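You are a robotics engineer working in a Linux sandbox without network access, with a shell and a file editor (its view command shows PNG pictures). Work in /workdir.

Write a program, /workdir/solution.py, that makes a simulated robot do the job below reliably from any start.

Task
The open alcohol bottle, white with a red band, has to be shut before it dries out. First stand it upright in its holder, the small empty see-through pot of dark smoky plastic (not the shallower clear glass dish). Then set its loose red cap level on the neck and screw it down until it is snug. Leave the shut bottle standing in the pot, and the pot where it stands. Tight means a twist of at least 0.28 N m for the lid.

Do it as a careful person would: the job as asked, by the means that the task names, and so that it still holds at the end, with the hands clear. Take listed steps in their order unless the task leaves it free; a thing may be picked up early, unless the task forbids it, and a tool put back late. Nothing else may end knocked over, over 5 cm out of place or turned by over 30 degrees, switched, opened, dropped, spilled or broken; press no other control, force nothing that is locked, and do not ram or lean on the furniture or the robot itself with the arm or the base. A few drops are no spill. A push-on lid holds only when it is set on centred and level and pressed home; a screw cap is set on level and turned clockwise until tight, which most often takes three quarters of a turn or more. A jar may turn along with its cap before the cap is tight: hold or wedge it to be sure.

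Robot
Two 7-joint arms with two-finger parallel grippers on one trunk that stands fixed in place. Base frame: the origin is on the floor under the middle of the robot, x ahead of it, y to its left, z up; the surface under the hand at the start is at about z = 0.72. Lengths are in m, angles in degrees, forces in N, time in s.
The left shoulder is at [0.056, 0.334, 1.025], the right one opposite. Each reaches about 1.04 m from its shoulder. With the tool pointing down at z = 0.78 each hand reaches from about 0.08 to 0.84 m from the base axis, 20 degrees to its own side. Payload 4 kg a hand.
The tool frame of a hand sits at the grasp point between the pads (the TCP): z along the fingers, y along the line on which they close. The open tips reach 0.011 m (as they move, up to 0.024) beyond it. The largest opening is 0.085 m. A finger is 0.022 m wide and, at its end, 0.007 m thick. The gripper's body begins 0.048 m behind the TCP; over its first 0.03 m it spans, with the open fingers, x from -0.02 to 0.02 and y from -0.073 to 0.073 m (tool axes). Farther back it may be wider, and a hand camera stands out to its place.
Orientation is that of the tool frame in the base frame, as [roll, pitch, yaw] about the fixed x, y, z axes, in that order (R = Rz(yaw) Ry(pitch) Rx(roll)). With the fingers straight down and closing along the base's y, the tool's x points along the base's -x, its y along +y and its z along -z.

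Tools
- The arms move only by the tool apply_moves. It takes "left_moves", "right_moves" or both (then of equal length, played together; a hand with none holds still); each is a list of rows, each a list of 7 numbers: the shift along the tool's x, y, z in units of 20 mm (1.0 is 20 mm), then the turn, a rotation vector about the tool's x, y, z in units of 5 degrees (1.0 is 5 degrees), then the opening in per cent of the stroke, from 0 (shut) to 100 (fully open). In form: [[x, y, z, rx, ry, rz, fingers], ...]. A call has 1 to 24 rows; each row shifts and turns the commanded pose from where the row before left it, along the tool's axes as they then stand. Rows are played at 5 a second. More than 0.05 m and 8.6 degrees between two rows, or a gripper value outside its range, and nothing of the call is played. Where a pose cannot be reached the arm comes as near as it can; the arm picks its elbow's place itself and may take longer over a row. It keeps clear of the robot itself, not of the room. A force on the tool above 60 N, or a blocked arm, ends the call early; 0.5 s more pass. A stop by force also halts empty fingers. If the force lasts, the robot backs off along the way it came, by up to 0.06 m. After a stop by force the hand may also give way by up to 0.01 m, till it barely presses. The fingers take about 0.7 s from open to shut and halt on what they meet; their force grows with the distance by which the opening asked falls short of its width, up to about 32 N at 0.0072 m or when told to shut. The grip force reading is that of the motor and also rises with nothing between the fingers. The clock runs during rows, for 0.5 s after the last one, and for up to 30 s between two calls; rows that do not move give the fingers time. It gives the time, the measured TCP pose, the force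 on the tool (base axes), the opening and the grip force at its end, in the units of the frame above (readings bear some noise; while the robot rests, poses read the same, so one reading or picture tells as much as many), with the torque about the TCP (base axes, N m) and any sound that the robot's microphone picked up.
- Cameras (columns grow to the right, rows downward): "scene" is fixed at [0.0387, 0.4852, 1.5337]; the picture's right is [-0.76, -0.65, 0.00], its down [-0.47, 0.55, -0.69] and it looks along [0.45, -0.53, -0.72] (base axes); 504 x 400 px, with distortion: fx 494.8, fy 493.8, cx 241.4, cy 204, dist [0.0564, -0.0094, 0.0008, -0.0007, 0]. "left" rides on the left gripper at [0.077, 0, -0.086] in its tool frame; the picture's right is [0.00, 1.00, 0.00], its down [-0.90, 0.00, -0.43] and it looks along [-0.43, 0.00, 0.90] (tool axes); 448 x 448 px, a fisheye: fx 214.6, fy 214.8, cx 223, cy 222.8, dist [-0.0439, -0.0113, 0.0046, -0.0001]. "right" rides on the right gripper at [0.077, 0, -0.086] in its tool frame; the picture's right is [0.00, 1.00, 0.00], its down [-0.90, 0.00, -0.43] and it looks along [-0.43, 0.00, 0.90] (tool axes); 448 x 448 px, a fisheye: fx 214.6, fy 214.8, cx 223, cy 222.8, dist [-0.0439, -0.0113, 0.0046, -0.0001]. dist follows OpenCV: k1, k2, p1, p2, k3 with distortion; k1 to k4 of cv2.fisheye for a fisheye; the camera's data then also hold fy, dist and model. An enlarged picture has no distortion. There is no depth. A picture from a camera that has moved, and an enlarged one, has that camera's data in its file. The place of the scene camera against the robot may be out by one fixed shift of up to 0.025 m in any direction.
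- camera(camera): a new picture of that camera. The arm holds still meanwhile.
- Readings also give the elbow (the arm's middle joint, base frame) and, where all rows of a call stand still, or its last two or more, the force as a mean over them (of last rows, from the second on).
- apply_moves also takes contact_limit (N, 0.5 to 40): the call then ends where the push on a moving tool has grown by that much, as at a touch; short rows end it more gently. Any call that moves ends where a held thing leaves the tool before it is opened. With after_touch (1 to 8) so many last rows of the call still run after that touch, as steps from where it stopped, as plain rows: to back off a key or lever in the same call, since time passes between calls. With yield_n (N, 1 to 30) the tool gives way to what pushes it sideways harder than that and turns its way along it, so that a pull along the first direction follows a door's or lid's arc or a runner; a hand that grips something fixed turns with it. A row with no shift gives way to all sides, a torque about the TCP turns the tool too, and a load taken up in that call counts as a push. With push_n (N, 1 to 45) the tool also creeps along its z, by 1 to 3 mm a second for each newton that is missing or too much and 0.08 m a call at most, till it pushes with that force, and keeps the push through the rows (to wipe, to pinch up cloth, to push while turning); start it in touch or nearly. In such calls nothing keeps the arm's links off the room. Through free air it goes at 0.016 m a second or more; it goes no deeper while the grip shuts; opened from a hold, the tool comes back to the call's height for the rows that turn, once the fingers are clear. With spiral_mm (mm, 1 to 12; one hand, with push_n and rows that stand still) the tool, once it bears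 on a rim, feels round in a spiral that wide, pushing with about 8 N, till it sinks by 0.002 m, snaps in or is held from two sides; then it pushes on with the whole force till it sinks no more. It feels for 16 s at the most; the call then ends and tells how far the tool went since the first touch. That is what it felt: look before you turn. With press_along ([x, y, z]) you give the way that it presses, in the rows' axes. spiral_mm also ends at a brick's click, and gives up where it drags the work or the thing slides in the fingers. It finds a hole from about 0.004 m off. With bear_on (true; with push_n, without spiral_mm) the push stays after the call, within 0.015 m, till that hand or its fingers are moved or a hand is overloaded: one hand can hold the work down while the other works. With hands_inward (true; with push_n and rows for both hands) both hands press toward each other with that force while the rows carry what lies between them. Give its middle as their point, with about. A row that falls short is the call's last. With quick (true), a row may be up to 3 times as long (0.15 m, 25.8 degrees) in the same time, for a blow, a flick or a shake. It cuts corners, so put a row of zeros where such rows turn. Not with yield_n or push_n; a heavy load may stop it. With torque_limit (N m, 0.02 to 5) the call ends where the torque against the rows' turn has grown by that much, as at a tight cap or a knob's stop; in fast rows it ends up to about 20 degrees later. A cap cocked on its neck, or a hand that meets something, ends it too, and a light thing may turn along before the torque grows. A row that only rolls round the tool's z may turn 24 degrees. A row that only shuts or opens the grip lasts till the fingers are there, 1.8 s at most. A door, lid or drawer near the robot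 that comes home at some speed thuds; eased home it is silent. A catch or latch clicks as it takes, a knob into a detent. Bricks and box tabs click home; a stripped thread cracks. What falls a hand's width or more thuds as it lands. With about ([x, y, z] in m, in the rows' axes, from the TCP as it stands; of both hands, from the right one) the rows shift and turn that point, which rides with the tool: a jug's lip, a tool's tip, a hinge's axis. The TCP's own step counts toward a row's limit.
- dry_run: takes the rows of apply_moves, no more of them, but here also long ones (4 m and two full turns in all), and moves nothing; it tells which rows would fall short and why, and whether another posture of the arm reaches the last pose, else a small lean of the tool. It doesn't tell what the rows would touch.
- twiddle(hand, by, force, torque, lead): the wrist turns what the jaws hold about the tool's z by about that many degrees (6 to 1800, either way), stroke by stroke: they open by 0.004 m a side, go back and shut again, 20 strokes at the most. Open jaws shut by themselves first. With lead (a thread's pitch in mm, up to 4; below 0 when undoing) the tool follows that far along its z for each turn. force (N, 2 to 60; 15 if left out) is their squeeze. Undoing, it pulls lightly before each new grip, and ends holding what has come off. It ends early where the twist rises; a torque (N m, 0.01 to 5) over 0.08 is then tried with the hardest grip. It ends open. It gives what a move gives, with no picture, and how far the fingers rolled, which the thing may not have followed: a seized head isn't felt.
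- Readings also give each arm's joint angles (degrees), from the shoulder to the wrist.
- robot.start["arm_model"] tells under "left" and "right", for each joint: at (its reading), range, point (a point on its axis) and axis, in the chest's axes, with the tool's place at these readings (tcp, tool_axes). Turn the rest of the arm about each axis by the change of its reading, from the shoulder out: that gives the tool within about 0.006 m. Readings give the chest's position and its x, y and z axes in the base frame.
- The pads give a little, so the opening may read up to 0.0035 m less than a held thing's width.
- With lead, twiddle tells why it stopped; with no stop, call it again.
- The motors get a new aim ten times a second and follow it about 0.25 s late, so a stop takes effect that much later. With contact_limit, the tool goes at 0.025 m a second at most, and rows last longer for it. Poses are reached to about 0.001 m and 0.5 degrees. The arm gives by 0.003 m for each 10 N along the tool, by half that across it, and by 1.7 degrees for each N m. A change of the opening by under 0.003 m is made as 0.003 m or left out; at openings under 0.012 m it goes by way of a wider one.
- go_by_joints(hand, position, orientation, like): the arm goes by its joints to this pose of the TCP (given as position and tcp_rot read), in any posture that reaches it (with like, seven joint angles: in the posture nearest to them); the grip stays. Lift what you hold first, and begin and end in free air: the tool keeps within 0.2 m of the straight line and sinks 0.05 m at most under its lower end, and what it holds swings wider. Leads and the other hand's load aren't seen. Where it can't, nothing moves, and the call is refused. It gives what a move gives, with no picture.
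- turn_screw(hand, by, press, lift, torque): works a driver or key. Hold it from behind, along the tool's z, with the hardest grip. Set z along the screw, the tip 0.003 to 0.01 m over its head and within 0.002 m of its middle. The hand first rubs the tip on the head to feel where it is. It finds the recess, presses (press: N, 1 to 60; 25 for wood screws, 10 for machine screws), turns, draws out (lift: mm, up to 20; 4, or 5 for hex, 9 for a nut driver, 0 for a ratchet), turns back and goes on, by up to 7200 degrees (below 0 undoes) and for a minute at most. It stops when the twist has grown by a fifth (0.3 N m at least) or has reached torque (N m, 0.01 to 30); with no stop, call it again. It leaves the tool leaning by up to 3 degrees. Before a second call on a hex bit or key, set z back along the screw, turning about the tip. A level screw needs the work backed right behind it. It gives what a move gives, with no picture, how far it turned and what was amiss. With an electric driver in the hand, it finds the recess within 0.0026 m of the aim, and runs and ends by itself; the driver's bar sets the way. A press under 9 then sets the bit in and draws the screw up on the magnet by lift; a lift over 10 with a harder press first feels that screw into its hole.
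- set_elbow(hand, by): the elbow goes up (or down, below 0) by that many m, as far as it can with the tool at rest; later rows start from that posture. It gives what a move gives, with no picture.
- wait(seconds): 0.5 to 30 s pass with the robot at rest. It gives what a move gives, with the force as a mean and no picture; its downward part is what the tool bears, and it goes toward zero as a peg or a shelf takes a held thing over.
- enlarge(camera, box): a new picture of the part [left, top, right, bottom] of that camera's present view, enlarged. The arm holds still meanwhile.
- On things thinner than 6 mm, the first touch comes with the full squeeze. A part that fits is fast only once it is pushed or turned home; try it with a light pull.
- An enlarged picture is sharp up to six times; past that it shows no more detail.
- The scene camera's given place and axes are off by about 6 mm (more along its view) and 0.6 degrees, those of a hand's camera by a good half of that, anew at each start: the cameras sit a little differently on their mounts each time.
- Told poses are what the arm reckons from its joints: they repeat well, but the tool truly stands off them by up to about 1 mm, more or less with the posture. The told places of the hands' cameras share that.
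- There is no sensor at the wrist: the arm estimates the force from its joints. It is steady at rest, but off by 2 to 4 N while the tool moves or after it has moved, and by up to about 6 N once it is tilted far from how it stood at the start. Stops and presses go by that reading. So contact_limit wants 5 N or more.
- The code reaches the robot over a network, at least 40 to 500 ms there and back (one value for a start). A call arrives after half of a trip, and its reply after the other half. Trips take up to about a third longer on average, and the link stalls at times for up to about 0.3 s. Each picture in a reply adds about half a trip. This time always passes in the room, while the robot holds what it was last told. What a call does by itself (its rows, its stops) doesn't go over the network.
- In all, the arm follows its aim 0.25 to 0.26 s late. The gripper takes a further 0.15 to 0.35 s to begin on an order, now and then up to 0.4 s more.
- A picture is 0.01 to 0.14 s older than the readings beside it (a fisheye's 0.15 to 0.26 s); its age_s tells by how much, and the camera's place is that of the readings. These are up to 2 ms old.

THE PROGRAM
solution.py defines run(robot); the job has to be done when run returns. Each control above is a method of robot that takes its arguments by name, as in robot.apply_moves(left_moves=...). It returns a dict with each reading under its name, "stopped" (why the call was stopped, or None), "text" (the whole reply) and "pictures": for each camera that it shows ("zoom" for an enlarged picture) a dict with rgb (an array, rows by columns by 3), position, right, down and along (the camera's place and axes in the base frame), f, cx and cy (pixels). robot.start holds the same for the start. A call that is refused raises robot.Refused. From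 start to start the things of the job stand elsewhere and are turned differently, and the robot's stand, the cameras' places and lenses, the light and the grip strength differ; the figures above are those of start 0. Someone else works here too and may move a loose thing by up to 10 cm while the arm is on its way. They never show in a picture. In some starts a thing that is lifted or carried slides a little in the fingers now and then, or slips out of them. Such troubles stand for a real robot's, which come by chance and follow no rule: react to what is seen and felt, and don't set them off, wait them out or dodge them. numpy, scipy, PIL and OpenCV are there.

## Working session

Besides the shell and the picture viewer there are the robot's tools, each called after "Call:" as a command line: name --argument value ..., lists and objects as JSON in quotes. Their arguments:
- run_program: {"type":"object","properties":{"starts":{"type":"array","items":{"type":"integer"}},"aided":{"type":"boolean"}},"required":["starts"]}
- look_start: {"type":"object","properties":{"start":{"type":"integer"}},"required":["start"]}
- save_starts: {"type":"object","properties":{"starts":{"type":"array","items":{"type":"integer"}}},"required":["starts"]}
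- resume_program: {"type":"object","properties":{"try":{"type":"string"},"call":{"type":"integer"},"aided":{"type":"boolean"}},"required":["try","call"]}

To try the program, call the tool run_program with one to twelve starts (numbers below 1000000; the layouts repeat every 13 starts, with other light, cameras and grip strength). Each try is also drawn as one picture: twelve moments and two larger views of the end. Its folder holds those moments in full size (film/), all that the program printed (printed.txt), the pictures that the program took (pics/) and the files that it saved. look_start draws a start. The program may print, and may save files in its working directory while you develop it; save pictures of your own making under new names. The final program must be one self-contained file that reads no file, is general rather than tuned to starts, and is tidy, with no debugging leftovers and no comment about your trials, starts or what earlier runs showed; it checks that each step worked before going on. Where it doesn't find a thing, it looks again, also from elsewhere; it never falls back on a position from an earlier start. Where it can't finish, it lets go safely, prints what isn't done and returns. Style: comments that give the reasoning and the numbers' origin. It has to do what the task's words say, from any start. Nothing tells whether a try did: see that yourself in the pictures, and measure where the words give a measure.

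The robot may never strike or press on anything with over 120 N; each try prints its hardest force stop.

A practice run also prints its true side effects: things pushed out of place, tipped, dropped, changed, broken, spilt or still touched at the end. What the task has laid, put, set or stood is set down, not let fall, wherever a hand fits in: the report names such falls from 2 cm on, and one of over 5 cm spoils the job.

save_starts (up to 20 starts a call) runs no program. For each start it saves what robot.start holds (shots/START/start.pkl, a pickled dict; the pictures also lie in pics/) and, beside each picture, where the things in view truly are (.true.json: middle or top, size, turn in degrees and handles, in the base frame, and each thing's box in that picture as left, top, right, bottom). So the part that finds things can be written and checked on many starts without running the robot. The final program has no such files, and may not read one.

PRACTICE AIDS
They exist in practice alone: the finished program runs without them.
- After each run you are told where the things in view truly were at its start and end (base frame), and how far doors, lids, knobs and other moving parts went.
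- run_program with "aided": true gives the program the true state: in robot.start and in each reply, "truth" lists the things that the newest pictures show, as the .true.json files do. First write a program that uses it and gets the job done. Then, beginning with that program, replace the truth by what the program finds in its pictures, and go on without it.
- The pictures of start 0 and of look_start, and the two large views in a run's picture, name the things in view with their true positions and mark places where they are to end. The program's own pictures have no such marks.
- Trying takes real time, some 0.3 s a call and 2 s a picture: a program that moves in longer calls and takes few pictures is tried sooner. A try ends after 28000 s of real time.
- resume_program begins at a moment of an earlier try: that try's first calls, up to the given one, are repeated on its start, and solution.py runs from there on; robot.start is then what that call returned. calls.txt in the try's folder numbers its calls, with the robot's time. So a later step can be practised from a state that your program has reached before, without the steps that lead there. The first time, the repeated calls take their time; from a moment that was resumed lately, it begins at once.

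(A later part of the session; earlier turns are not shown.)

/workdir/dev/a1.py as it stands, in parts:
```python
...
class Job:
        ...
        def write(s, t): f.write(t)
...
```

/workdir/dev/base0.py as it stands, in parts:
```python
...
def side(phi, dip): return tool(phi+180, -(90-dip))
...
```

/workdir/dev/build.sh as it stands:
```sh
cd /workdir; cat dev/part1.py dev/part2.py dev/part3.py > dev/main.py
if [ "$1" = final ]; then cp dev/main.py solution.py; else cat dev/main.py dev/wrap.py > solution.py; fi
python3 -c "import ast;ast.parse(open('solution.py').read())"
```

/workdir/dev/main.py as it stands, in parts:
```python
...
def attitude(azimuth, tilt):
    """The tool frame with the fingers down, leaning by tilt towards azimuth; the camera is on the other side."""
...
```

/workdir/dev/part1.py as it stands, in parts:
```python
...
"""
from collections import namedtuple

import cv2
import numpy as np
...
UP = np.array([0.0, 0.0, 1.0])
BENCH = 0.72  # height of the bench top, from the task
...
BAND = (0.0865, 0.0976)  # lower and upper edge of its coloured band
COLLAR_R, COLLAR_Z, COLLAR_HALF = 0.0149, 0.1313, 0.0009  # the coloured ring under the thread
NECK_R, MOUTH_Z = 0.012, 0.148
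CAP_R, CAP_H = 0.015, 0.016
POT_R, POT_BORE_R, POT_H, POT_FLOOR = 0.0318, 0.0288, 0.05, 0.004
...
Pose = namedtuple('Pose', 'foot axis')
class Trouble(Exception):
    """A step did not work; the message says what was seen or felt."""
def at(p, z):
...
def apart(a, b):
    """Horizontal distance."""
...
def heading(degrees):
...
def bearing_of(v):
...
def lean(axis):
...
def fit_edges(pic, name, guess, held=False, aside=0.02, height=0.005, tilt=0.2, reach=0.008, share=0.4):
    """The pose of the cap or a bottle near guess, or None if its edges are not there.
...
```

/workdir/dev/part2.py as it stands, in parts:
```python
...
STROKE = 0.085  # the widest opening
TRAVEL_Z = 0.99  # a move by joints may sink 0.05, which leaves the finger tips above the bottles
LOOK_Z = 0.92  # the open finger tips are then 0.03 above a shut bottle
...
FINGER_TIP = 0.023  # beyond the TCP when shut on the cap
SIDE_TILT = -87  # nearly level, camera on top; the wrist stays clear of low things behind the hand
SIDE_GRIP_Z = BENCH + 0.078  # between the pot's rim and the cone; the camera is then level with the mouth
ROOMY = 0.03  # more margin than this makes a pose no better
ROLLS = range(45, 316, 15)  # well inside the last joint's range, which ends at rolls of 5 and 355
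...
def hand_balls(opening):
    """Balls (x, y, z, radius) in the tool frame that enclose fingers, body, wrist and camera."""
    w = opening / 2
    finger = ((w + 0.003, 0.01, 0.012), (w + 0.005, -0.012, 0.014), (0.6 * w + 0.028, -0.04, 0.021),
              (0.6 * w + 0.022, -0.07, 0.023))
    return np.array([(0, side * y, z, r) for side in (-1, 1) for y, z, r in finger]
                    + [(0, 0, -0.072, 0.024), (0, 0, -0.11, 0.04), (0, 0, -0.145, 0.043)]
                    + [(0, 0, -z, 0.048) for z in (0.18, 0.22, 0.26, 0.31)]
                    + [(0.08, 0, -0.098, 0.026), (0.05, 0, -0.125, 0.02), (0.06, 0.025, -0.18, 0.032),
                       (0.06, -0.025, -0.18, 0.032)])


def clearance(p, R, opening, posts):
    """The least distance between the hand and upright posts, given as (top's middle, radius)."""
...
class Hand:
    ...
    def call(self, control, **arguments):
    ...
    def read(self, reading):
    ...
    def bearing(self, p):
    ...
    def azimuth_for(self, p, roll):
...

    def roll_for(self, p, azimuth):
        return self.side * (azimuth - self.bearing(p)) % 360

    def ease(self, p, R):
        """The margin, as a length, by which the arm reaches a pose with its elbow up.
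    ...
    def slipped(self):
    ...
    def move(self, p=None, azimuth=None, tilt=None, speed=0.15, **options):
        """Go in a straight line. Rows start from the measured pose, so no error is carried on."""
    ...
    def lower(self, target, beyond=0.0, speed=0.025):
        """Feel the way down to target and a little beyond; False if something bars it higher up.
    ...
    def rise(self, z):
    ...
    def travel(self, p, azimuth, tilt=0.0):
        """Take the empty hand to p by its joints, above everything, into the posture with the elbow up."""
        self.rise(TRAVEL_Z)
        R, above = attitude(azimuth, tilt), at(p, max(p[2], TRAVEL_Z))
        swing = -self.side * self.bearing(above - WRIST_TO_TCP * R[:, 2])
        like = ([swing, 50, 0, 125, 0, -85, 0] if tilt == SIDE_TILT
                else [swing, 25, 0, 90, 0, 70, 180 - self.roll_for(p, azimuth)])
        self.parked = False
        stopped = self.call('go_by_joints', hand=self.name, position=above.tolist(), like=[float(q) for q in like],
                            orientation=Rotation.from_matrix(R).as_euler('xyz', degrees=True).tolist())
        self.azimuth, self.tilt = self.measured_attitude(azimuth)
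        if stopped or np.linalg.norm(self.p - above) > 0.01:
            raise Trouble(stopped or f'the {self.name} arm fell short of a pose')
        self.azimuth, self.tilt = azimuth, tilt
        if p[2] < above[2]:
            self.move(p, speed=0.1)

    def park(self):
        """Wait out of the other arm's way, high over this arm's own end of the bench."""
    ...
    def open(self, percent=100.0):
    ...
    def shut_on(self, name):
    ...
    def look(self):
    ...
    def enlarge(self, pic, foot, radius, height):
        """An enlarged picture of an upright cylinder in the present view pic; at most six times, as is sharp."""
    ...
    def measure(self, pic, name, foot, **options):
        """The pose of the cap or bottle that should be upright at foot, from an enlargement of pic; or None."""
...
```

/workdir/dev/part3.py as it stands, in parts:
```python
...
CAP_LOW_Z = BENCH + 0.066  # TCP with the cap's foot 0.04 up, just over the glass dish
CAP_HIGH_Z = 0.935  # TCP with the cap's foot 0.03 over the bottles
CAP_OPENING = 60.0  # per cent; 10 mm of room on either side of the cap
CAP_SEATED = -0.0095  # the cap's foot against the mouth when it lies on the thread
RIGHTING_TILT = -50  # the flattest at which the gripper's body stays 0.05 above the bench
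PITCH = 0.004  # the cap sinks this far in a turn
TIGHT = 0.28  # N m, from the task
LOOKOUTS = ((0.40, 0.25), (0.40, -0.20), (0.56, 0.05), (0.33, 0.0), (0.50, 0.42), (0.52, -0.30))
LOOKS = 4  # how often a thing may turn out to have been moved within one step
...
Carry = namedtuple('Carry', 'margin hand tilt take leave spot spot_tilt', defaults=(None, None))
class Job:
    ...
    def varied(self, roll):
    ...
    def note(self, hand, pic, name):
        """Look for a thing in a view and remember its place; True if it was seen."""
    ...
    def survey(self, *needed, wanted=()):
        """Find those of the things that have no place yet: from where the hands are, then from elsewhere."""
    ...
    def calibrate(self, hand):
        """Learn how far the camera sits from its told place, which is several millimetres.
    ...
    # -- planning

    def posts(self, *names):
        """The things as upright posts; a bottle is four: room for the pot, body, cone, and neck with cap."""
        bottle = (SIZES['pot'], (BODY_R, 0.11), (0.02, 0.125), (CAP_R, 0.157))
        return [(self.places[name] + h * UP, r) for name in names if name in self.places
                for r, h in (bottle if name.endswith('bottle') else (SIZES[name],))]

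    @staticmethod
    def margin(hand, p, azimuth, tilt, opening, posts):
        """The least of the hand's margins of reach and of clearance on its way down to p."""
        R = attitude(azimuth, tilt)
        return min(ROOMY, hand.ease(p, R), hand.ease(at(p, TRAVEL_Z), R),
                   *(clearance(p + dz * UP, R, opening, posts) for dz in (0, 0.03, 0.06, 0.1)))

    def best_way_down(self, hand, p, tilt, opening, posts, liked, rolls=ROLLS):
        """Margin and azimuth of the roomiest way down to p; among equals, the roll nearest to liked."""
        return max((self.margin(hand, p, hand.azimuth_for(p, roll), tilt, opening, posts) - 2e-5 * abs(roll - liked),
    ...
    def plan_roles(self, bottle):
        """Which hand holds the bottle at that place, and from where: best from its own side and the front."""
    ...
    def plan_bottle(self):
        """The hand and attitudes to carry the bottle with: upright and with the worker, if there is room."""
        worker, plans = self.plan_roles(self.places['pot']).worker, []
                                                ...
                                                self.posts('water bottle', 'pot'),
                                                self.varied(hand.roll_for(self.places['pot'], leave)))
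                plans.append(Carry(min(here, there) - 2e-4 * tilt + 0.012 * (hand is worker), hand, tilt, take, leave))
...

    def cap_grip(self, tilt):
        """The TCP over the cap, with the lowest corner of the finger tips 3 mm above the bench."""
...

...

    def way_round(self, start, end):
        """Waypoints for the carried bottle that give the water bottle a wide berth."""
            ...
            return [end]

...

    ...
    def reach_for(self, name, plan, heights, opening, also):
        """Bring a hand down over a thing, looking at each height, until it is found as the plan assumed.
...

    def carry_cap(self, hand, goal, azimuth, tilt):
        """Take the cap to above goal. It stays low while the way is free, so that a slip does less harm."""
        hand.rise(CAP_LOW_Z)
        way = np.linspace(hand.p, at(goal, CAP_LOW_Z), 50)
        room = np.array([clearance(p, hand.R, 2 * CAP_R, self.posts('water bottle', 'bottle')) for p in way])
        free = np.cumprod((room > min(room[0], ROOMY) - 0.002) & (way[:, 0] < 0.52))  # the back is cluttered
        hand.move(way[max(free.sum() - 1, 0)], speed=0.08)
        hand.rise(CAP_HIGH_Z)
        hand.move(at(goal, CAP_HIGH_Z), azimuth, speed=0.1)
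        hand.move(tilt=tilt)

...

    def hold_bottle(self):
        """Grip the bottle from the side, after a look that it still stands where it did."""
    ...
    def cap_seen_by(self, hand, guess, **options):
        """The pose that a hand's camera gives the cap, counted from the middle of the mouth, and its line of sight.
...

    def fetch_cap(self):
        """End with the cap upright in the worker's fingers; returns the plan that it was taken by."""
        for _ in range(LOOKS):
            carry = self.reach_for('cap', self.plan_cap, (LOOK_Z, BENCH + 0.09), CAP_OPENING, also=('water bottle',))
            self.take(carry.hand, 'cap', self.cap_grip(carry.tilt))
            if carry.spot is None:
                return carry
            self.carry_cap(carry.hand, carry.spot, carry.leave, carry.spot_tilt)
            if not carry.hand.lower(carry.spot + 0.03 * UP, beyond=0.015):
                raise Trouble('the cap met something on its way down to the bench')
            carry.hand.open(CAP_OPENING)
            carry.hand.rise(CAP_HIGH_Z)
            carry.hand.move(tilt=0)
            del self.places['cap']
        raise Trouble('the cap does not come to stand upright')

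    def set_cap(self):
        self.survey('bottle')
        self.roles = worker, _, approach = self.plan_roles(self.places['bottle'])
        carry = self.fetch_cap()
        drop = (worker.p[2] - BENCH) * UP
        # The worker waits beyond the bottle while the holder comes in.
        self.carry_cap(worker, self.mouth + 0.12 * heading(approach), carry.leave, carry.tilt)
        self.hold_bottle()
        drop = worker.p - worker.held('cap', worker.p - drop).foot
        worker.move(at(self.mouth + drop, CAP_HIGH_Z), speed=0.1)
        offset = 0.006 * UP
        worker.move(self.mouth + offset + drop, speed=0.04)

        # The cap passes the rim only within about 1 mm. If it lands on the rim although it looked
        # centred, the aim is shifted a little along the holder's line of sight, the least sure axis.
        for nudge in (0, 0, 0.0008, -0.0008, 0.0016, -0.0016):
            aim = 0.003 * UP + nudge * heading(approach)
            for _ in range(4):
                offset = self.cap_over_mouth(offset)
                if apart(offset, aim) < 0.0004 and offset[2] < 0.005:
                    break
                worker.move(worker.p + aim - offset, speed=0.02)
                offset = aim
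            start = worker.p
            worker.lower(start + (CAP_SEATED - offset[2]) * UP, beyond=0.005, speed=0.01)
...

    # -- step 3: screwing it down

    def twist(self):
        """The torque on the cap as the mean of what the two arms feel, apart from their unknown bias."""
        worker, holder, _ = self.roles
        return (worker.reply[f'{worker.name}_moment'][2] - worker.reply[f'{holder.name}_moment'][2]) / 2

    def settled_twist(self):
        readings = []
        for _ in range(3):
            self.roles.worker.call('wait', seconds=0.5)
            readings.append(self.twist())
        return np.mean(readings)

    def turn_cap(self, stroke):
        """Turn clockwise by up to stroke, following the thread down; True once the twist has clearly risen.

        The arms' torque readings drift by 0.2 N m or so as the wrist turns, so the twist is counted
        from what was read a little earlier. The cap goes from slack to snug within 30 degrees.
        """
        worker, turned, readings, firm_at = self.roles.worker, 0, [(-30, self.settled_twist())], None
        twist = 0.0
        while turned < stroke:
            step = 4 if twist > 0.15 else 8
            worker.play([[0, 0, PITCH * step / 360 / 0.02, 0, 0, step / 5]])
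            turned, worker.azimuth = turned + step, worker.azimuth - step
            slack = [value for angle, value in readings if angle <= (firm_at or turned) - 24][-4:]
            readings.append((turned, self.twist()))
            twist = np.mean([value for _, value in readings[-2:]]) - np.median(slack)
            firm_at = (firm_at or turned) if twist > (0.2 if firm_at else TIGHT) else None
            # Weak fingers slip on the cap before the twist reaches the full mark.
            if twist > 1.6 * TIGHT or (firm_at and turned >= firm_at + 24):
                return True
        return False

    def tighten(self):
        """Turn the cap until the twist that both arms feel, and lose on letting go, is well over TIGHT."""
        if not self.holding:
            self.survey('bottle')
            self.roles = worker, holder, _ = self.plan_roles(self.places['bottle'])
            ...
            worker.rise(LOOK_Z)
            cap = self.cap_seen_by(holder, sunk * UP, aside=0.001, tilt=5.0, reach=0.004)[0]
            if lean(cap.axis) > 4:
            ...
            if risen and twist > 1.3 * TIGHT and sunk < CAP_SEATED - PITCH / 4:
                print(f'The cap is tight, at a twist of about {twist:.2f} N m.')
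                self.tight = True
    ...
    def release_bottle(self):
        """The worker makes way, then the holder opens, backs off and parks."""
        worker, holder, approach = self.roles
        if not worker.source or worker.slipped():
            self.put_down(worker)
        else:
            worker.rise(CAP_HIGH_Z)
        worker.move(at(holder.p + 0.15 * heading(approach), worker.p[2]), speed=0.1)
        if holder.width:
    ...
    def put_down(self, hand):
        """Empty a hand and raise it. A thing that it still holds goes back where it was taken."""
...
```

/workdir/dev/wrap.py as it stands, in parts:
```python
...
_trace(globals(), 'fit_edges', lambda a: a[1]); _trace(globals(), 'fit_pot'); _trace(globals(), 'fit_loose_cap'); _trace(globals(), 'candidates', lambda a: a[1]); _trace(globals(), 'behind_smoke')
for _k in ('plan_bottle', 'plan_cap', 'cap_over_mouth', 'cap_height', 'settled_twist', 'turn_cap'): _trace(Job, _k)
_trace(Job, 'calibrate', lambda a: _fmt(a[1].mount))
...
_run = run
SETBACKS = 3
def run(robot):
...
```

```bash
cd /workdir && cp dev/part3.py dev/part3_v1.txt && python3 - <<'E'
s=open('dev/part3.py').read()
def between(a,b): return s[s.index(a):s.index(b)]

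s=s.replace(between("    def cap_grip(self","    def way_round("),'''    def cap_grip(self, tilt, azimuth=None):
        """The TCP that has the pads on the cap's middle and the tips' lowest corner 3 mm above the bench."""
        angle = np.radians(tilt)
        height = 0.003 + FINGER_TIP * np.cos(angle) + 0.01 * np.sin(angle)
        back = 0 if azimuth is None else (height - 0.012) * np.tan(angle) * heading(azimuth)
        return self.places['cap'] + height * UP - back

    def plan_cap(self):
        """The hand and attitudes to carry the cap with, if possible straight to the neck.

        A cap that has fallen over, or rolled to where no hand reaches both it and the neck, is first
        set down where there is room. Tilting the hand in between turns it from its side onto its
        open end, or from its top onto its side.
        """
        cap, posts = self.places['cap'], self.posts('water bottle', 'bottle')
        opening, plans = STROKE * CAP_OPENING / 100, []
        upright, upside_down = lean(self.cap_axis) < 45, lean(self.cap_axis) > 135
        spots = [p for p in self.vacated.values() if not upright or apart(p, cap) > 0.03]
        for hand in self.hands:
            rolls = ROLLS if upright or upside_down else [hand.roll_for(cap, bearing_of(-self.cap_axis))]
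            for tilt in (30,) if upside_down else (0, 15, 30):
                here, take = self.best_way_down(hand, self.cap_grip(tilt), tilt, opening, posts, self.varied(180), rolls)
                bonus = 0.002 * (hand.mount is not None) - 2e-4 * tilt
                if upright:
                    there, leave = self.best_way_down(hand, self.mouth + 0.016 * UP, tilt, opening,
                                                      self.posts('water bottle'), hand.roll_for(self.mouth, take))
                    plans.append(Carry(min(here, there) + bonus, hand, tilt, take, leave))
                for spot in spots:
                    spot_tilt = tilt if upright else RIGHTING_TILT
                    there, leave = self.best_way_down(hand, spot + 0.03 * UP, spot_tilt, opening, posts,
                                                      hand.roll_for(spot, take))
                    plans.append(Carry(min(here, there) + bonus - ROOMY, hand, tilt, take, leave, spot, spot_tilt))
        if not plans:
            raise Trouble('the cap lies on its side or top, and no free spot is known to right it on')
        return max(plans, key=lambda plan: plan.margin)

    def low_way(self, hand, goal):
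        """Waypoints that take the cap as near to goal as the hand gets without rising over the bottles."""
        start, R, posts = hand.p, hand.R, self.posts('water bottle', 'bottle')
        room = min(clearance(start, R, 2 * CAP_R, posts), ROOMY) - 0.003
        # In front is the bench's edge, and from 0.56 on stand things too tall to pass over.
        front, back = min(start[0], goal[0]) - 0.045, max(start[0], 0.52)

        def free(p):
            return (front < p[0] <= back and clearance(p, R, 2 * CAP_R, posts) > room
                    and hand.ease(p, R) > 0 and 25 < hand.roll_for(p, hand.azimuth) < 335)

        ways = [[start]]
        for via in [start] + [start + d * heading(a) for d in (0.05, 0.1) for a in range(0, 360, 30)]:
            if all(map(free, np.linspace(start, via, 10))):
                ways.append([via, [*takewhile(free, np.linspace(via, at(goal, CAP_LOW_Z), 60))][-1]])
        return min(ways, key=lambda way: apart(way[-1], goal) + 0.2 * apart(way[0], start))

''')

s=s.replace(between("    def carry_cap(self","    @staticmethod\n    def align"),'''    def carry_cap(self, hand, goal, azimuth, tilt):
        """Take the cap to above goal. It stays low while the way is free, so that a slip does less harm."""
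        hand.rise(CAP_LOW_Z)
        for p in self.low_way(hand, goal):
            hand.move(p, speed=0.08)
        hand.rise(CAP_HIGH_Z)
        hand.move(at(goal, CAP_HIGH_Z), azimuth, speed=0.08)
        hand.move(tilt=tilt)

''')

s=s.replace(between("    def hold_bottle(self","    # -- step 3"),'''    def fetch_cap(self):
        """End with the cap upright in a hand's fingers; returns the plan that it was taken by."""
        for _ in range(LOOKS):
            carry = self.reach_for('cap', self.plan_cap, (LOOK_Z, BENCH + 0.09), CAP_OPENING, also=('water bottle',))
            hand = carry.hand
            self.take(hand, 'cap', self.cap_grip(carry.tilt, carry.take))
            if carry.spot is None:
                return carry
            self.carry_cap(hand, carry.spot, carry.leave, carry.spot_tilt)
            if not hand.lower(carry.spot + 0.03 * UP, beyond=0.015):
                raise Trouble('the cap met something on its way down to the bench')
            hand.open(CAP_OPENING)
            hand.rise(CAP_HIGH_Z)
            hand.move(tilt=0)
            del self.places['cap']
        raise Trouble('the cap does not come to stand upright')

    def neck_view(self, hand, pic):
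        """Where a hand's view shows the middle of the mouth. Its height is known, as the bottle stands in the pot."""
        zoom = hand.enlarge(pic, self.mouth + (BAND[0] - MOUTH_Z) * UP, CAP_R, COLLAR_Z - BAND[0])
        bottle = fit_edges(zoom, 'bottle', Pose(self.mouth - MOUTH_Z * UP, UP), height=KNOWN, reach=0.006)
        if not bottle:
            raise Trouble(f'the {hand.name} camera does not see the neck')
        return bottle.foot + MOUTH_Z * bottle.axis

    def cap_in_hand(self, hand, pic, foot):
        """Where the held cap's foot is, given where the arm reckons it to be.

        The camera is sure to 0.1 mm across its line of sight, but only to 2 mm along it, whereas the
        arm knows to 0.5 mm how far it has lifted the cap. So the arm's height counts unless the cap has slid.
        """
        zoom = hand.enlarge(pic, foot - 0.005 * UP, CAP_R, CAP_H + 0.005)
        cap = fit_edges(zoom, 'cap', Pose(foot, UP), held=True, aside=0.005, height=0.01, reach=0.006)
        if cap and abs(cap.foot[2] - foot[2]) < 0.0035:
            cap = fit_edges(zoom, 'cap', Pose(at(cap.foot, foot[2]), UP), held=True, height=KNOWN, reach=0.003)
        if not cap:
            raise Trouble('the cap is not seen in the fingers')
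        return cap.foot

    def set_cap(self):
        self.survey('bottle')
        carry = self.fetch_cap()
        hand = carry.hand
        hang = hand.p - self.places['cap']  # from the cap's foot to the TCP
        self.carry_cap(hand, self.mouth + hang, carry.leave, carry.tilt)
        if not self.note(hand, hand.look(), 'bottle'):
            del self.places['bottle']
            raise Trouble('the bottle no longer stands where it was put')

        # The cap passes the rim only within about 1 mm. If it lands on the rim although it looked
        # centred, the aim is shifted a little along the camera's line of sight, the least sure axis.
        for nudge in (0, 0, 0.0008, -0.0008, 0.0016, -0.0016):
            aim = 0.005 * UP + nudge * heading(hand.azimuth)
            for _ in range(6):
                hand.call('wait', seconds=0.5)  # pictures are up to 0.26 s old
                pic = hand.look()
                # Cap and neck are fitted in the same view, so that the camera's own errors cancel.
                mouth, cap = self.neck_view(hand, pic), self.cap_in_hand(hand, pic, hand.p - hang)
                hang = hand.p - cap
                if apart(cap, mouth + aim) < 0.0004 and cap[2] < mouth[2] + 0.007:
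                    break
                hand.move(mouth + aim + hang, speed=0.03)
            start = hand.p
            hand.lower(at(start, mouth[2] + CAP_SEATED + hang[2]), beyond=0.005, speed=0.01)
            height = hand.p[2] - hang[2] - mouth[2]
            if height < CAP_SEATED / 2:  # only a cap on the thread is let go; off the rim it would fall
                hand.open(CAP_OPENING)
                hand.rise(LOOK_Z)
                del self.places['cap']
                self.capped = True
                return
            hang = hang + height * UP  # the touch on the rim has told the cap's true height
            hand.move(at(start, mouth[2] + aim[2] + hang[2]), speed=0.02)
        raise Trouble('the cap keeps landing on the rim of the neck')

''')

s=s.replace("""    # -- step 3: screwing it down

""",'''    # -- step 3: screwing it down

    def hold_bottle(self):
        """The worker looks where the bottle stands and waits beyond it; the holder grips it from the side."""
        self.survey('bottle')
        self.roles = worker, holder, approach = self.plan_roles(self.places['bottle'])
        holder.park()
        self.calibrate(worker)
        worker.open(CAP_OPENING)
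        worker.travel(at(self.mouth, LOOK_Z), worker.azimuth_for(self.mouth, worker.roll_for(self.mouth, approach + 180)))
        if not self.note(worker, worker.look(), 'bottle'):
            del self.places['bottle']
            raise Trouble('the bottle no longer stands where it was put')
        worker.move(at(self.mouth + 0.12 * heading(approach), CAP_HIGH_Z))

        bottle = self.places['bottle'] + POT_FLOOR * UP
        ready = at(bottle - 0.05 * heading(approach), TRAVEL_Z)
        holder.open()
        holder.travel(ready, approach + 180, SIDE_TILT)
        self.holding = True
        if not holder.lower(at(ready, SIDE_GRIP_Z + 0.1)) or not holder.lower(at(ready, SIDE_GRIP_Z)):
            raise Trouble('the holder met something on its way down')
        # The worker's camera has placed the bottle to a millimetre; the rest is this camera's error.
        holder.mount = None
        seen = holder.measure(holder.look(), 'bottle', bottle)
        if not seen or apart(seen.foot, bottle) > 0.015:
            del self.places['bottle']
            raise Trouble('the bottle no longer stands where it was put')
        holder.mount = holder.R.T @ (bottle - seen.foot)
        # The TCP stops 4 mm short of the axis, as the finger tips advance while they shut.
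        holder.move(at(bottle - 0.004 * heading(approach), SIDE_GRIP_Z), speed=0.05)
        holder.shut_on('bottle')

''')
s=s.replace(between("        if not self.holding:\n            self.survey","        worker, holder, _ = self.roles\n        sunk"),"        self.hold_bottle()\n")
s=s.replace(between("            cap = self.cap_seen_by(holder","                print(f'The cap is tight"),'''            pic = holder.look()  # from the side
            mouth = self.neck_view(holder, pic)
            cap = holder.measure(pic, 'cap', mouth + sunk * UP, aside=0.001, tilt=5.0, reach=0.005)
            if not cap:
                raise Trouble('the holder does not see the cap on the neck')
            sunk = cap.foot[2] - mouth[2]
            # A cap that is merely jammed would sit askew, or would not have sunk along the thread.
            if risen and twist > 1.3 * TIGHT and lean(cap.axis) < 4 and sunk < CAP_SEATED - PITCH / 4:
''')
s=s.replace('''        """The worker makes way, then the holder opens, backs off and parks."""
        worker, holder, approach = self.roles
        if not worker.source or worker.slipped():
            self.put_down(worker)
        else:
            worker.rise(CAP_HIGH_Z)
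''','''        """The worker makes way, then the holder opens, backs off and parks."""
        worker, holder, approach = self.roles
        self.put_down(worker)
''')
s=s.replace("CAP_HIGH_Z = 0.935  # TCP with the cap's foot 0.03 over the bottles","CAP_HIGH_Z = 0.925  # TCP with the cap's foot 0.025 over the bottles")
s=s.replace("TIGHT = 0.28","KNOWN = 0.0001  # as a standard deviation, pins a fit to the height given\nTIGHT = 0.28")
open('dev/part3.py','w').write(s)

p=open('dev/part1.py').read()
p=p.replace("from collections import namedtuple\n","from collections import namedtuple\nfrom itertools import takewhile\n")
open('dev/part1.py','w').write(p)
p=open('dev/part2.py').read()
p=p.replace("+ [(0, 0, -0.072, 0.024), (0, 0, -0.11, 0.04), (0, 0, -0.145, 0.043)]","+ [(0, 0, -0.072, 0.024), (0, 0, -0.11, 0.056), (0, 0, -0.145, 0.052)]")
open('dev/part2.py','w').write(p)
w=open('dev/wrap.py').read()
w=w.replace("'cap_over_mouth', 'cap_height', ","'low_way', 'neck_view', 'cap_in_hand', ")
open('dev/wrap.py','w').write(w)
E
sh dev/build.sh; cat dev/data.py | head -30; ls shots | head -30
```

```text
import pickle,json,glob,numpy as np
def start(s):
    st=pickle.load(open(f'/workdir/shots/{s}/start.pkl','rb'))
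    T={}; lids=[]
    for c in ['scene','left','right']:
        for t in json.load(open(f'/workdir/shots/{s}/pics/000_{c}.true.json'))['things']:
            n={'alcohol bottle':'bottle','smoky plastic pot':'pot','dark jar':'pot','distilled water bottle':'water','glass dish':'dish'}.get(t['name'])
            p=np.array(t.get('centre',t.get('top')))
            if t['name']=='lid' and p[2]<.75: n='cap'
            if n: T[n]=p
    return st,T
def kept(tag):
    for f in sorted(glob.glob(f'/workdir/runs/*/k[0-9][0-9][0-9]_{tag}.pkl')):
        d=pickle.load(open(f,'rb')); d['file']=f.split('/')[-2][4:]+'/'+f.split('/')[-1][:4]
        d['T']={n:np.array(t.get('centre',t.get('top'))) for n,t in d['truth'].items()}
        yield d
0
1
10
11
12
13
14
15
16
17
18
19
2
3
4
5
6
7
8
9
```

```bash
cd /workdir && python3 - <<'E'
s=open('dev/part3.py').read()
s=s.replace('''        hang = hand.p - self.places['cap']  # from the cap's foot to the TCP
        self.carry_cap(hand, self.mouth + hang, carry.leave, carry.tilt)
''','''        hang = hand.R.T @ (hand.p - self.places['cap'])
        self.carry_cap(hand, self.mouth, carry.leave, carry.tilt)
        hang = hand.R @ hang  # from the cap's foot to the TCP
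''')
open('dev/part3.py','w').write(s)
E
sh dev/build.sh; cat > dev/p8.py <<'E'
import sys,time; sys.path.insert(0,'dev')
from data import start
exec(open('dev/main.py').read())
class Rb: pass
for s in range(13):
    st,T=start(s); r=Rb(); r.start=st; J=Job(r)
    J.places={'bottle':at(T['pot'],BENCH),'cap':at(T['cap'],BENCH),'water bottle':at(T['water'],BENCH)}
    J.vacated={'bottle':at(T['bottle'],BENCH)}
    t=time.time(); c=J.plan_cap(); t1=time.time()-t; h=c.hand
    h.reply=dict(h.reply); h.reply[h.name+'_position']=at(T['cap'],CAP_LOW_Z); h.azimuth,h.tilt=c.take,c.tilt
    h.reply[h.name+'_tcp_rot']=Rotation.from_matrix(attitude(c.take,c.tilt)).as_euler('xyz',degrees=True)
    t=time.time(); w=J.low_way(h,J.mouth); t2=time.time()-t
    R=J.plan_roles(J.places['bottle'])
    print(s,'cap',T['cap'][:2],'water',T['water'][:2],'pot',T['pot'][:2],h.name,'m %.3f tilt %d take %d roll %d leave %d'%(c.margin,c.tilt,c.take,h.roll_for(T['cap'],c.take),c.leave),c.spot,np.round(w,3)[:,:2].tolist(),'left %.3f'%apart(w[-1],J.mouth),'| worker',R.worker.name,R.approach,'%.1f %.1f'%(t1,t2))
E
python3 dev/p8.py
```

```text
0 cap [ 0.42 -0.17] water [ 0.484 -0.165] pot [0.463 0.009] left m 0.013 tilt 30 take 5 roll 60 leave 6 None [[0.395, -0.127], [0.428, -0.06]] left 0.077 | worker right -80 0.1 0.0
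1 cap [ 0.47 -0.07] water [ 0.568 -0.065] pot [0.397 0.134] left m 0.025 tilt 15 take 45 roll 90 leave 44 None [[0.47, -0.07], [0.43, 0.041]] left 0.099 | worker right -85 0.1 0.1
2 cap [ 0.47 -0.07] water [ 0.635 -0.115] pot [0.452 0.279] left m 0.030 tilt 0 take 135 roll 180 leave 141 None [[0.47, -0.07], [0.457, 0.178]] left 0.101 | worker left 65 0.1 0.1
3 cap [ 0.42 -0.12] water [ 0.524 -0.115] pot [0.439 0.247] left m 0.025 tilt 15 take 53 roll 105 leave 46 None [[0.42, -0.12], [0.434, 0.16]] left 0.087 | worker left 65 0.1 0.1
4 cap [ 0.42 -0.17] water [ 0.524 -0.165] pot [0.433 0.148] left m 0.025 tilt 15 take 35 roll 90 leave 33 None [[0.42, -0.17], [0.429, 0.056]] left 0.092 | worker right -80 0.1 0.1
5 cap [ 0.47 -0.12] water [ 0.598 -0.115] pot [0.476 0.381] left m 0.030 tilt 0 take 132 roll 180 leave 126 None [[0.47, -0.12], [0.475, 0.279]] left 0.102 | worker left 65 0.1 0.1
6 cap [ 0.42 -0.12] water [ 0.528 -0.115] pot [0.458 0.198] left m 0.028 tilt 0 take 38 roll 90 leave 41 None [[0.42, -0.12], [0.446, 0.101]] left 0.098 | worker left 70 0.1 0.1
7 cap [ 0.47 -0.07] water [ 0.635 -0.021] pot [0.532 0.334] left m 0.030 tilt 0 take 135 roll 180 leave 134 None [[0.47, -0.07], [0.516, 0.231]] left 0.104 | worker left 65 0.1 0.1
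8 cap [ 0.37 -0.07] water [ 0.471 -0.065] pot [0.321 0.132] left m 0.025 tilt 15 take 52 roll 105 leave 52 None [[0.37, -0.07], [0.343, 0.043]] left 0.092 | worker right -95 0.1 0.1
9 cap [ 0.42 -0.12] water [ 0.585 -0.065] pot [0.426 0.246] left m 0.030 tilt 0 take 128 roll 180 leave 121 None [[0.42, -0.12], [0.424, 0.147]] left 0.099 | worker left 65 0.1 0.1
10 cap [ 0.47 -0.07] water [ 0.549 -0.065] pot [0.412 0.433] left m 0.023 tilt 15 take 0 roll 45 leave 330 None [[0.47, -0.07], [0.448, 0.118]] left 0.318 | worker left 65 0.1 0.1
11 cap [ 0.47 -0.07] water [ 0.635 -0.094] pot [0.408 0.079] right m 0.030 tilt 0 take -147 roll 180 leave -145 None [[0.47, -0.07], [0.451, -0.025]] left 0.112 | worker right -85 0.1 0.1
12 cap [ 0.47 -0.17] water [ 0.635 -0.106] pot [0.45  0.277] left m 0.025 tilt 15 take 249 roll 300 leave 246 None [[0.495, -0.127], [0.466, 0.133]] left 0.145 | worker left 65 0.1 0.1
```

```bash
cd /workdir && python3 - <<'E'
s=open('dev/part3.py').read()
def between(a,b): return s[s.index(a):s.index(b)]
s=s.replace(between("    def low_way(self","    def way_round("),'''    def low_way(self, hand, goal, azimuth):
        """Waypoints (x, y, z, azimuth) that take the cap as near to goal as it gets without rising."""
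        posts = self.posts('water bottle', 'bottle')
        room = min(clearance(hand.p, hand.R, 2 * CAP_R, posts), ROOMY) - 0.003
        # In front is the bench's edge, and from 0.56 on stand things too tall to pass over.
        front, back = min(hand.p[0], goal[0]) - 0.045, max(hand.p[0], 0.52)

        def free(way):
            p, R = way[:3], attitude(way[3], hand.tilt)
            return front < p[0] <= back and hand.ease(p, R) > 0 and clearance(p, R, 2 * CAP_R, posts) > room

        start, end = np.append(hand.p, hand.azimuth), np.append(at(goal, CAP_LOW_Z), azimuth)
        vias = [start] + [start + np.append(d * heading(a), 0) for d in (0.05, 0.1) for a in range(0, 360, 30)]
        ways = [[via, [*takewhile(free, np.linspace(via, end, 60))][-1]]
                for via in vias if all(map(free, np.linspace(start, via, 10)))]
        return min(ways, key=lambda way: apart(way[-1], goal) + 0.2 * apart(way[0], start), default=[])

''')
s=s.replace('''        for p in self.low_way(hand, goal):
            hand.move(p, speed=0.08)
''','''        for way in self.low_way(hand, goal, azimuth):
            hand.move(way[:3], way[3], speed=0.08)
''')
s=s.replace("self.posts('water bottle'), hand.roll_for(self.mouth, take))","self.posts('water bottle'), hand.roll_at(self.mouth, take))")
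s=s.replace("hand.roll_for(spot, take))","hand.roll_at(spot, take))")
s=s.replace("self.varied(hand.roll_for(self.places['pot'], leave)))","self.varied(hand.roll_at(self.places['pot'], leave)))")
s=s.replace("[hand.roll_for(cap, bearing_of(-self.cap_axis))]","[hand.roll_at(cap, bearing_of(-self.cap_axis)) % 360]")
s=s.replace("worker.roll_for(self.mouth, approach + 180)","worker.roll_at(self.mouth, approach + 180) % 360")
open('dev/part3.py','w').write(s)
p=open('dev/part2.py').read()
p=p.replace('''    def roll_for(self, p, azimuth):
        return self.side * (azimuth - self.bearing(p)) % 360
''','''    def roll_at(self, p, azimuth):
        return self.side * (azimuth - self.bearing(p))
''').replace("180 - self.roll_for(p, azimuth)","180 - self.roll_at(p, azimuth)")
open('dev/part2.py','w').write(p)
E
grep -n "roll_for" dev/part*.py; sed -i 's/J.low_way(h,J.mouth)/J.low_way(h,J.mouth,c.leave)/; s/roll_for/roll_at/' dev/p8.py; sh dev/build.sh; python3 dev/p8.py | cut -c1-200
```

```text
0 cap [ 0.42 -0.17] water [ 0.484 -0.165] pot [0.463 0.009] left m 0.013 tilt 30 take 5 roll 60 leave 6 None [[0.395, -0.127], [0.428, -0.06]] left 0.077 | worker right -80 0.1 0.0
1 cap [ 0.47 -0.07] water [ 0.568 -0.065] pot [0.397 0.134] left m 0.025 tilt 15 take 45 roll 90 leave 44 None [[0.47, -0.07], [0.43, 0.041]] left 0.099 | worker right -85 0.1 0.1
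2 cap [ 0.47 -0.07] water [ 0.635 -0.115] pot [0.452 0.279] left m 0.030 tilt 0 take 135 roll 180 leave 141 None [[0.47, -0.07], [0.457, 0.178]] left 0.101 | worker left 65 0.1 0.1
3 cap [ 0.42 -0.12] water [ 0.524 -0.115] pot [0.439 0.247] left m 0.025 tilt 15 take 53 roll 105 leave 46 None [[0.42, -0.12], [0.434, 0.16]] left 0.087 | worker left 65 0.1 0.1
4 cap [ 0.42 -0.17] water [ 0.524 -0.165] pot [0.433 0.148] left m 0.025 tilt 15 take 35 roll 90 leave 33 None [[0.42, -0.17], [0.429, 0.056]] left 0.092 | worker right -80 0.1 0.1
5 cap [ 0.47 -0.12] water [ 0.598 -0.115] pot [0.476 0.381] left m 0.030 tilt 0 take 132 roll 180 leave 126 None [[0.47, -0.12], [0.475, 0.279]] left 0.102 | worker left 65 0.1 0.1
6 cap [ 0.42 -0.12] water [ 0.528 -0.115] pot [0.458 0.198] left m 0.028 tilt 0 take 38 roll 90 leave 41 None [[0.42, -0.12], [0.446, 0.101]] left 0.098 | worker left 70 0.1 0.1
7 cap [ 0.47 -0.07] water [ 0.635 -0.021] pot [0.532 0.334] left m 0.030 tilt 0 take 135 roll 180 leave 134 None [[0.47, -0.07], [0.516, 0.231]] left 0.104 | worker left 65 0.1 0.1
8 cap [ 0.37 -0.07] water [ 0.471 -0.065] pot [0.321 0.132] left m 0.025 tilt 15 take 52 roll 105 leave 52 None [[0.37, -0.07], [0.343, 0.043]] left 0.092 | worker right -95 0.1 0.1
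9 cap [ 0.42 -0.12] water [ 0.585 -0.065] pot [0.426 0.246] left m 0.030 tilt 0 take 128 roll 180 leave 121 None [[0.42, -0.12], [0.424, 0.147]] left 0.099 | worker left 65 0.1 0.1
10 cap [ 0.47 -0.07] water [ 0.549 -0.065] pot [0.412 0.433] left m 0.023 tilt 15 take 0 roll 45 leave 60 None [[0.47, -0.07], [0.422, 0.348]] left 0.086 | worker left 65 0.1 0.1
11 cap [ 0.47 -0.07] water [ 0.635 -0.094] pot [0.408 0.079] right m 0.030 tilt 0 take -147 roll 180 leave -145 None [[0.47, -0.07], [0.451, -0.025]] left 0.112 | worker right -85 0.1 0.1
12 cap [ 0.47 -0.17] water [ 0.635 -0.106] pot [0.45  0.277] left m 0.025 tilt 15 take 249 roll 300 leave 246 None [[0.513, -0.195], [0.468, 0.141]] left 0.137 | worker left 65 0.1 0.1
```

```bash
cd /workdir && sed -i 's/bonus = 0.002 \* (hand.mount is not None) - 2e-4 \* tilt/bonus = 0.002 * (hand.mount is not None) - 5e-4 * tilt/' dev/part3.py; sh dev/build.sh; python3 dev/p8.py | cut -d']' -f4- | cut -c1-60; sed -i 's/^SETBACKS = 3/SETBACKS = 5/' dev/wrap.py; sh dev/build.sh
```

```text
 left m 0.005 tilt 15 take 5 roll 60 leave 6 None [[0.377, -
 left m 0.021 tilt 15 take 45 roll 90 leave 44 None [[0.47, 
 left m 0.030 tilt 0 take 135 roll 180 leave 141 None [[0.47
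 left m 0.025 tilt 0 take 38 roll 90 leave 31 None [[0.42, -
 left m 0.025 tilt 0 take 50 roll 105 leave 48 None [[0.42, 
 left m 0.030 tilt 0 take 132 roll 180 leave 126 None [[0.47
 left m 0.028 tilt 0 take 38 roll 90 leave 41 None [[0.42, -
 left m 0.030 tilt 0 take 135 roll 180 leave 134 None [[0.47
 left m 0.022 tilt 0 take 52 roll 105 leave 52 None [[0.37, 
 left m 0.030 tilt 0 take 128 roll 180 leave 121 None [[0.42
 left m 0.019 tilt 15 take 0 roll 45 leave 60 None [[0.47, -
 right m 0.030 tilt 0 take -147 roll 180 leave -145 None [[0
 left m 0.020 tilt 15 take 249 roll 300 leave 246 None [[0.5
```

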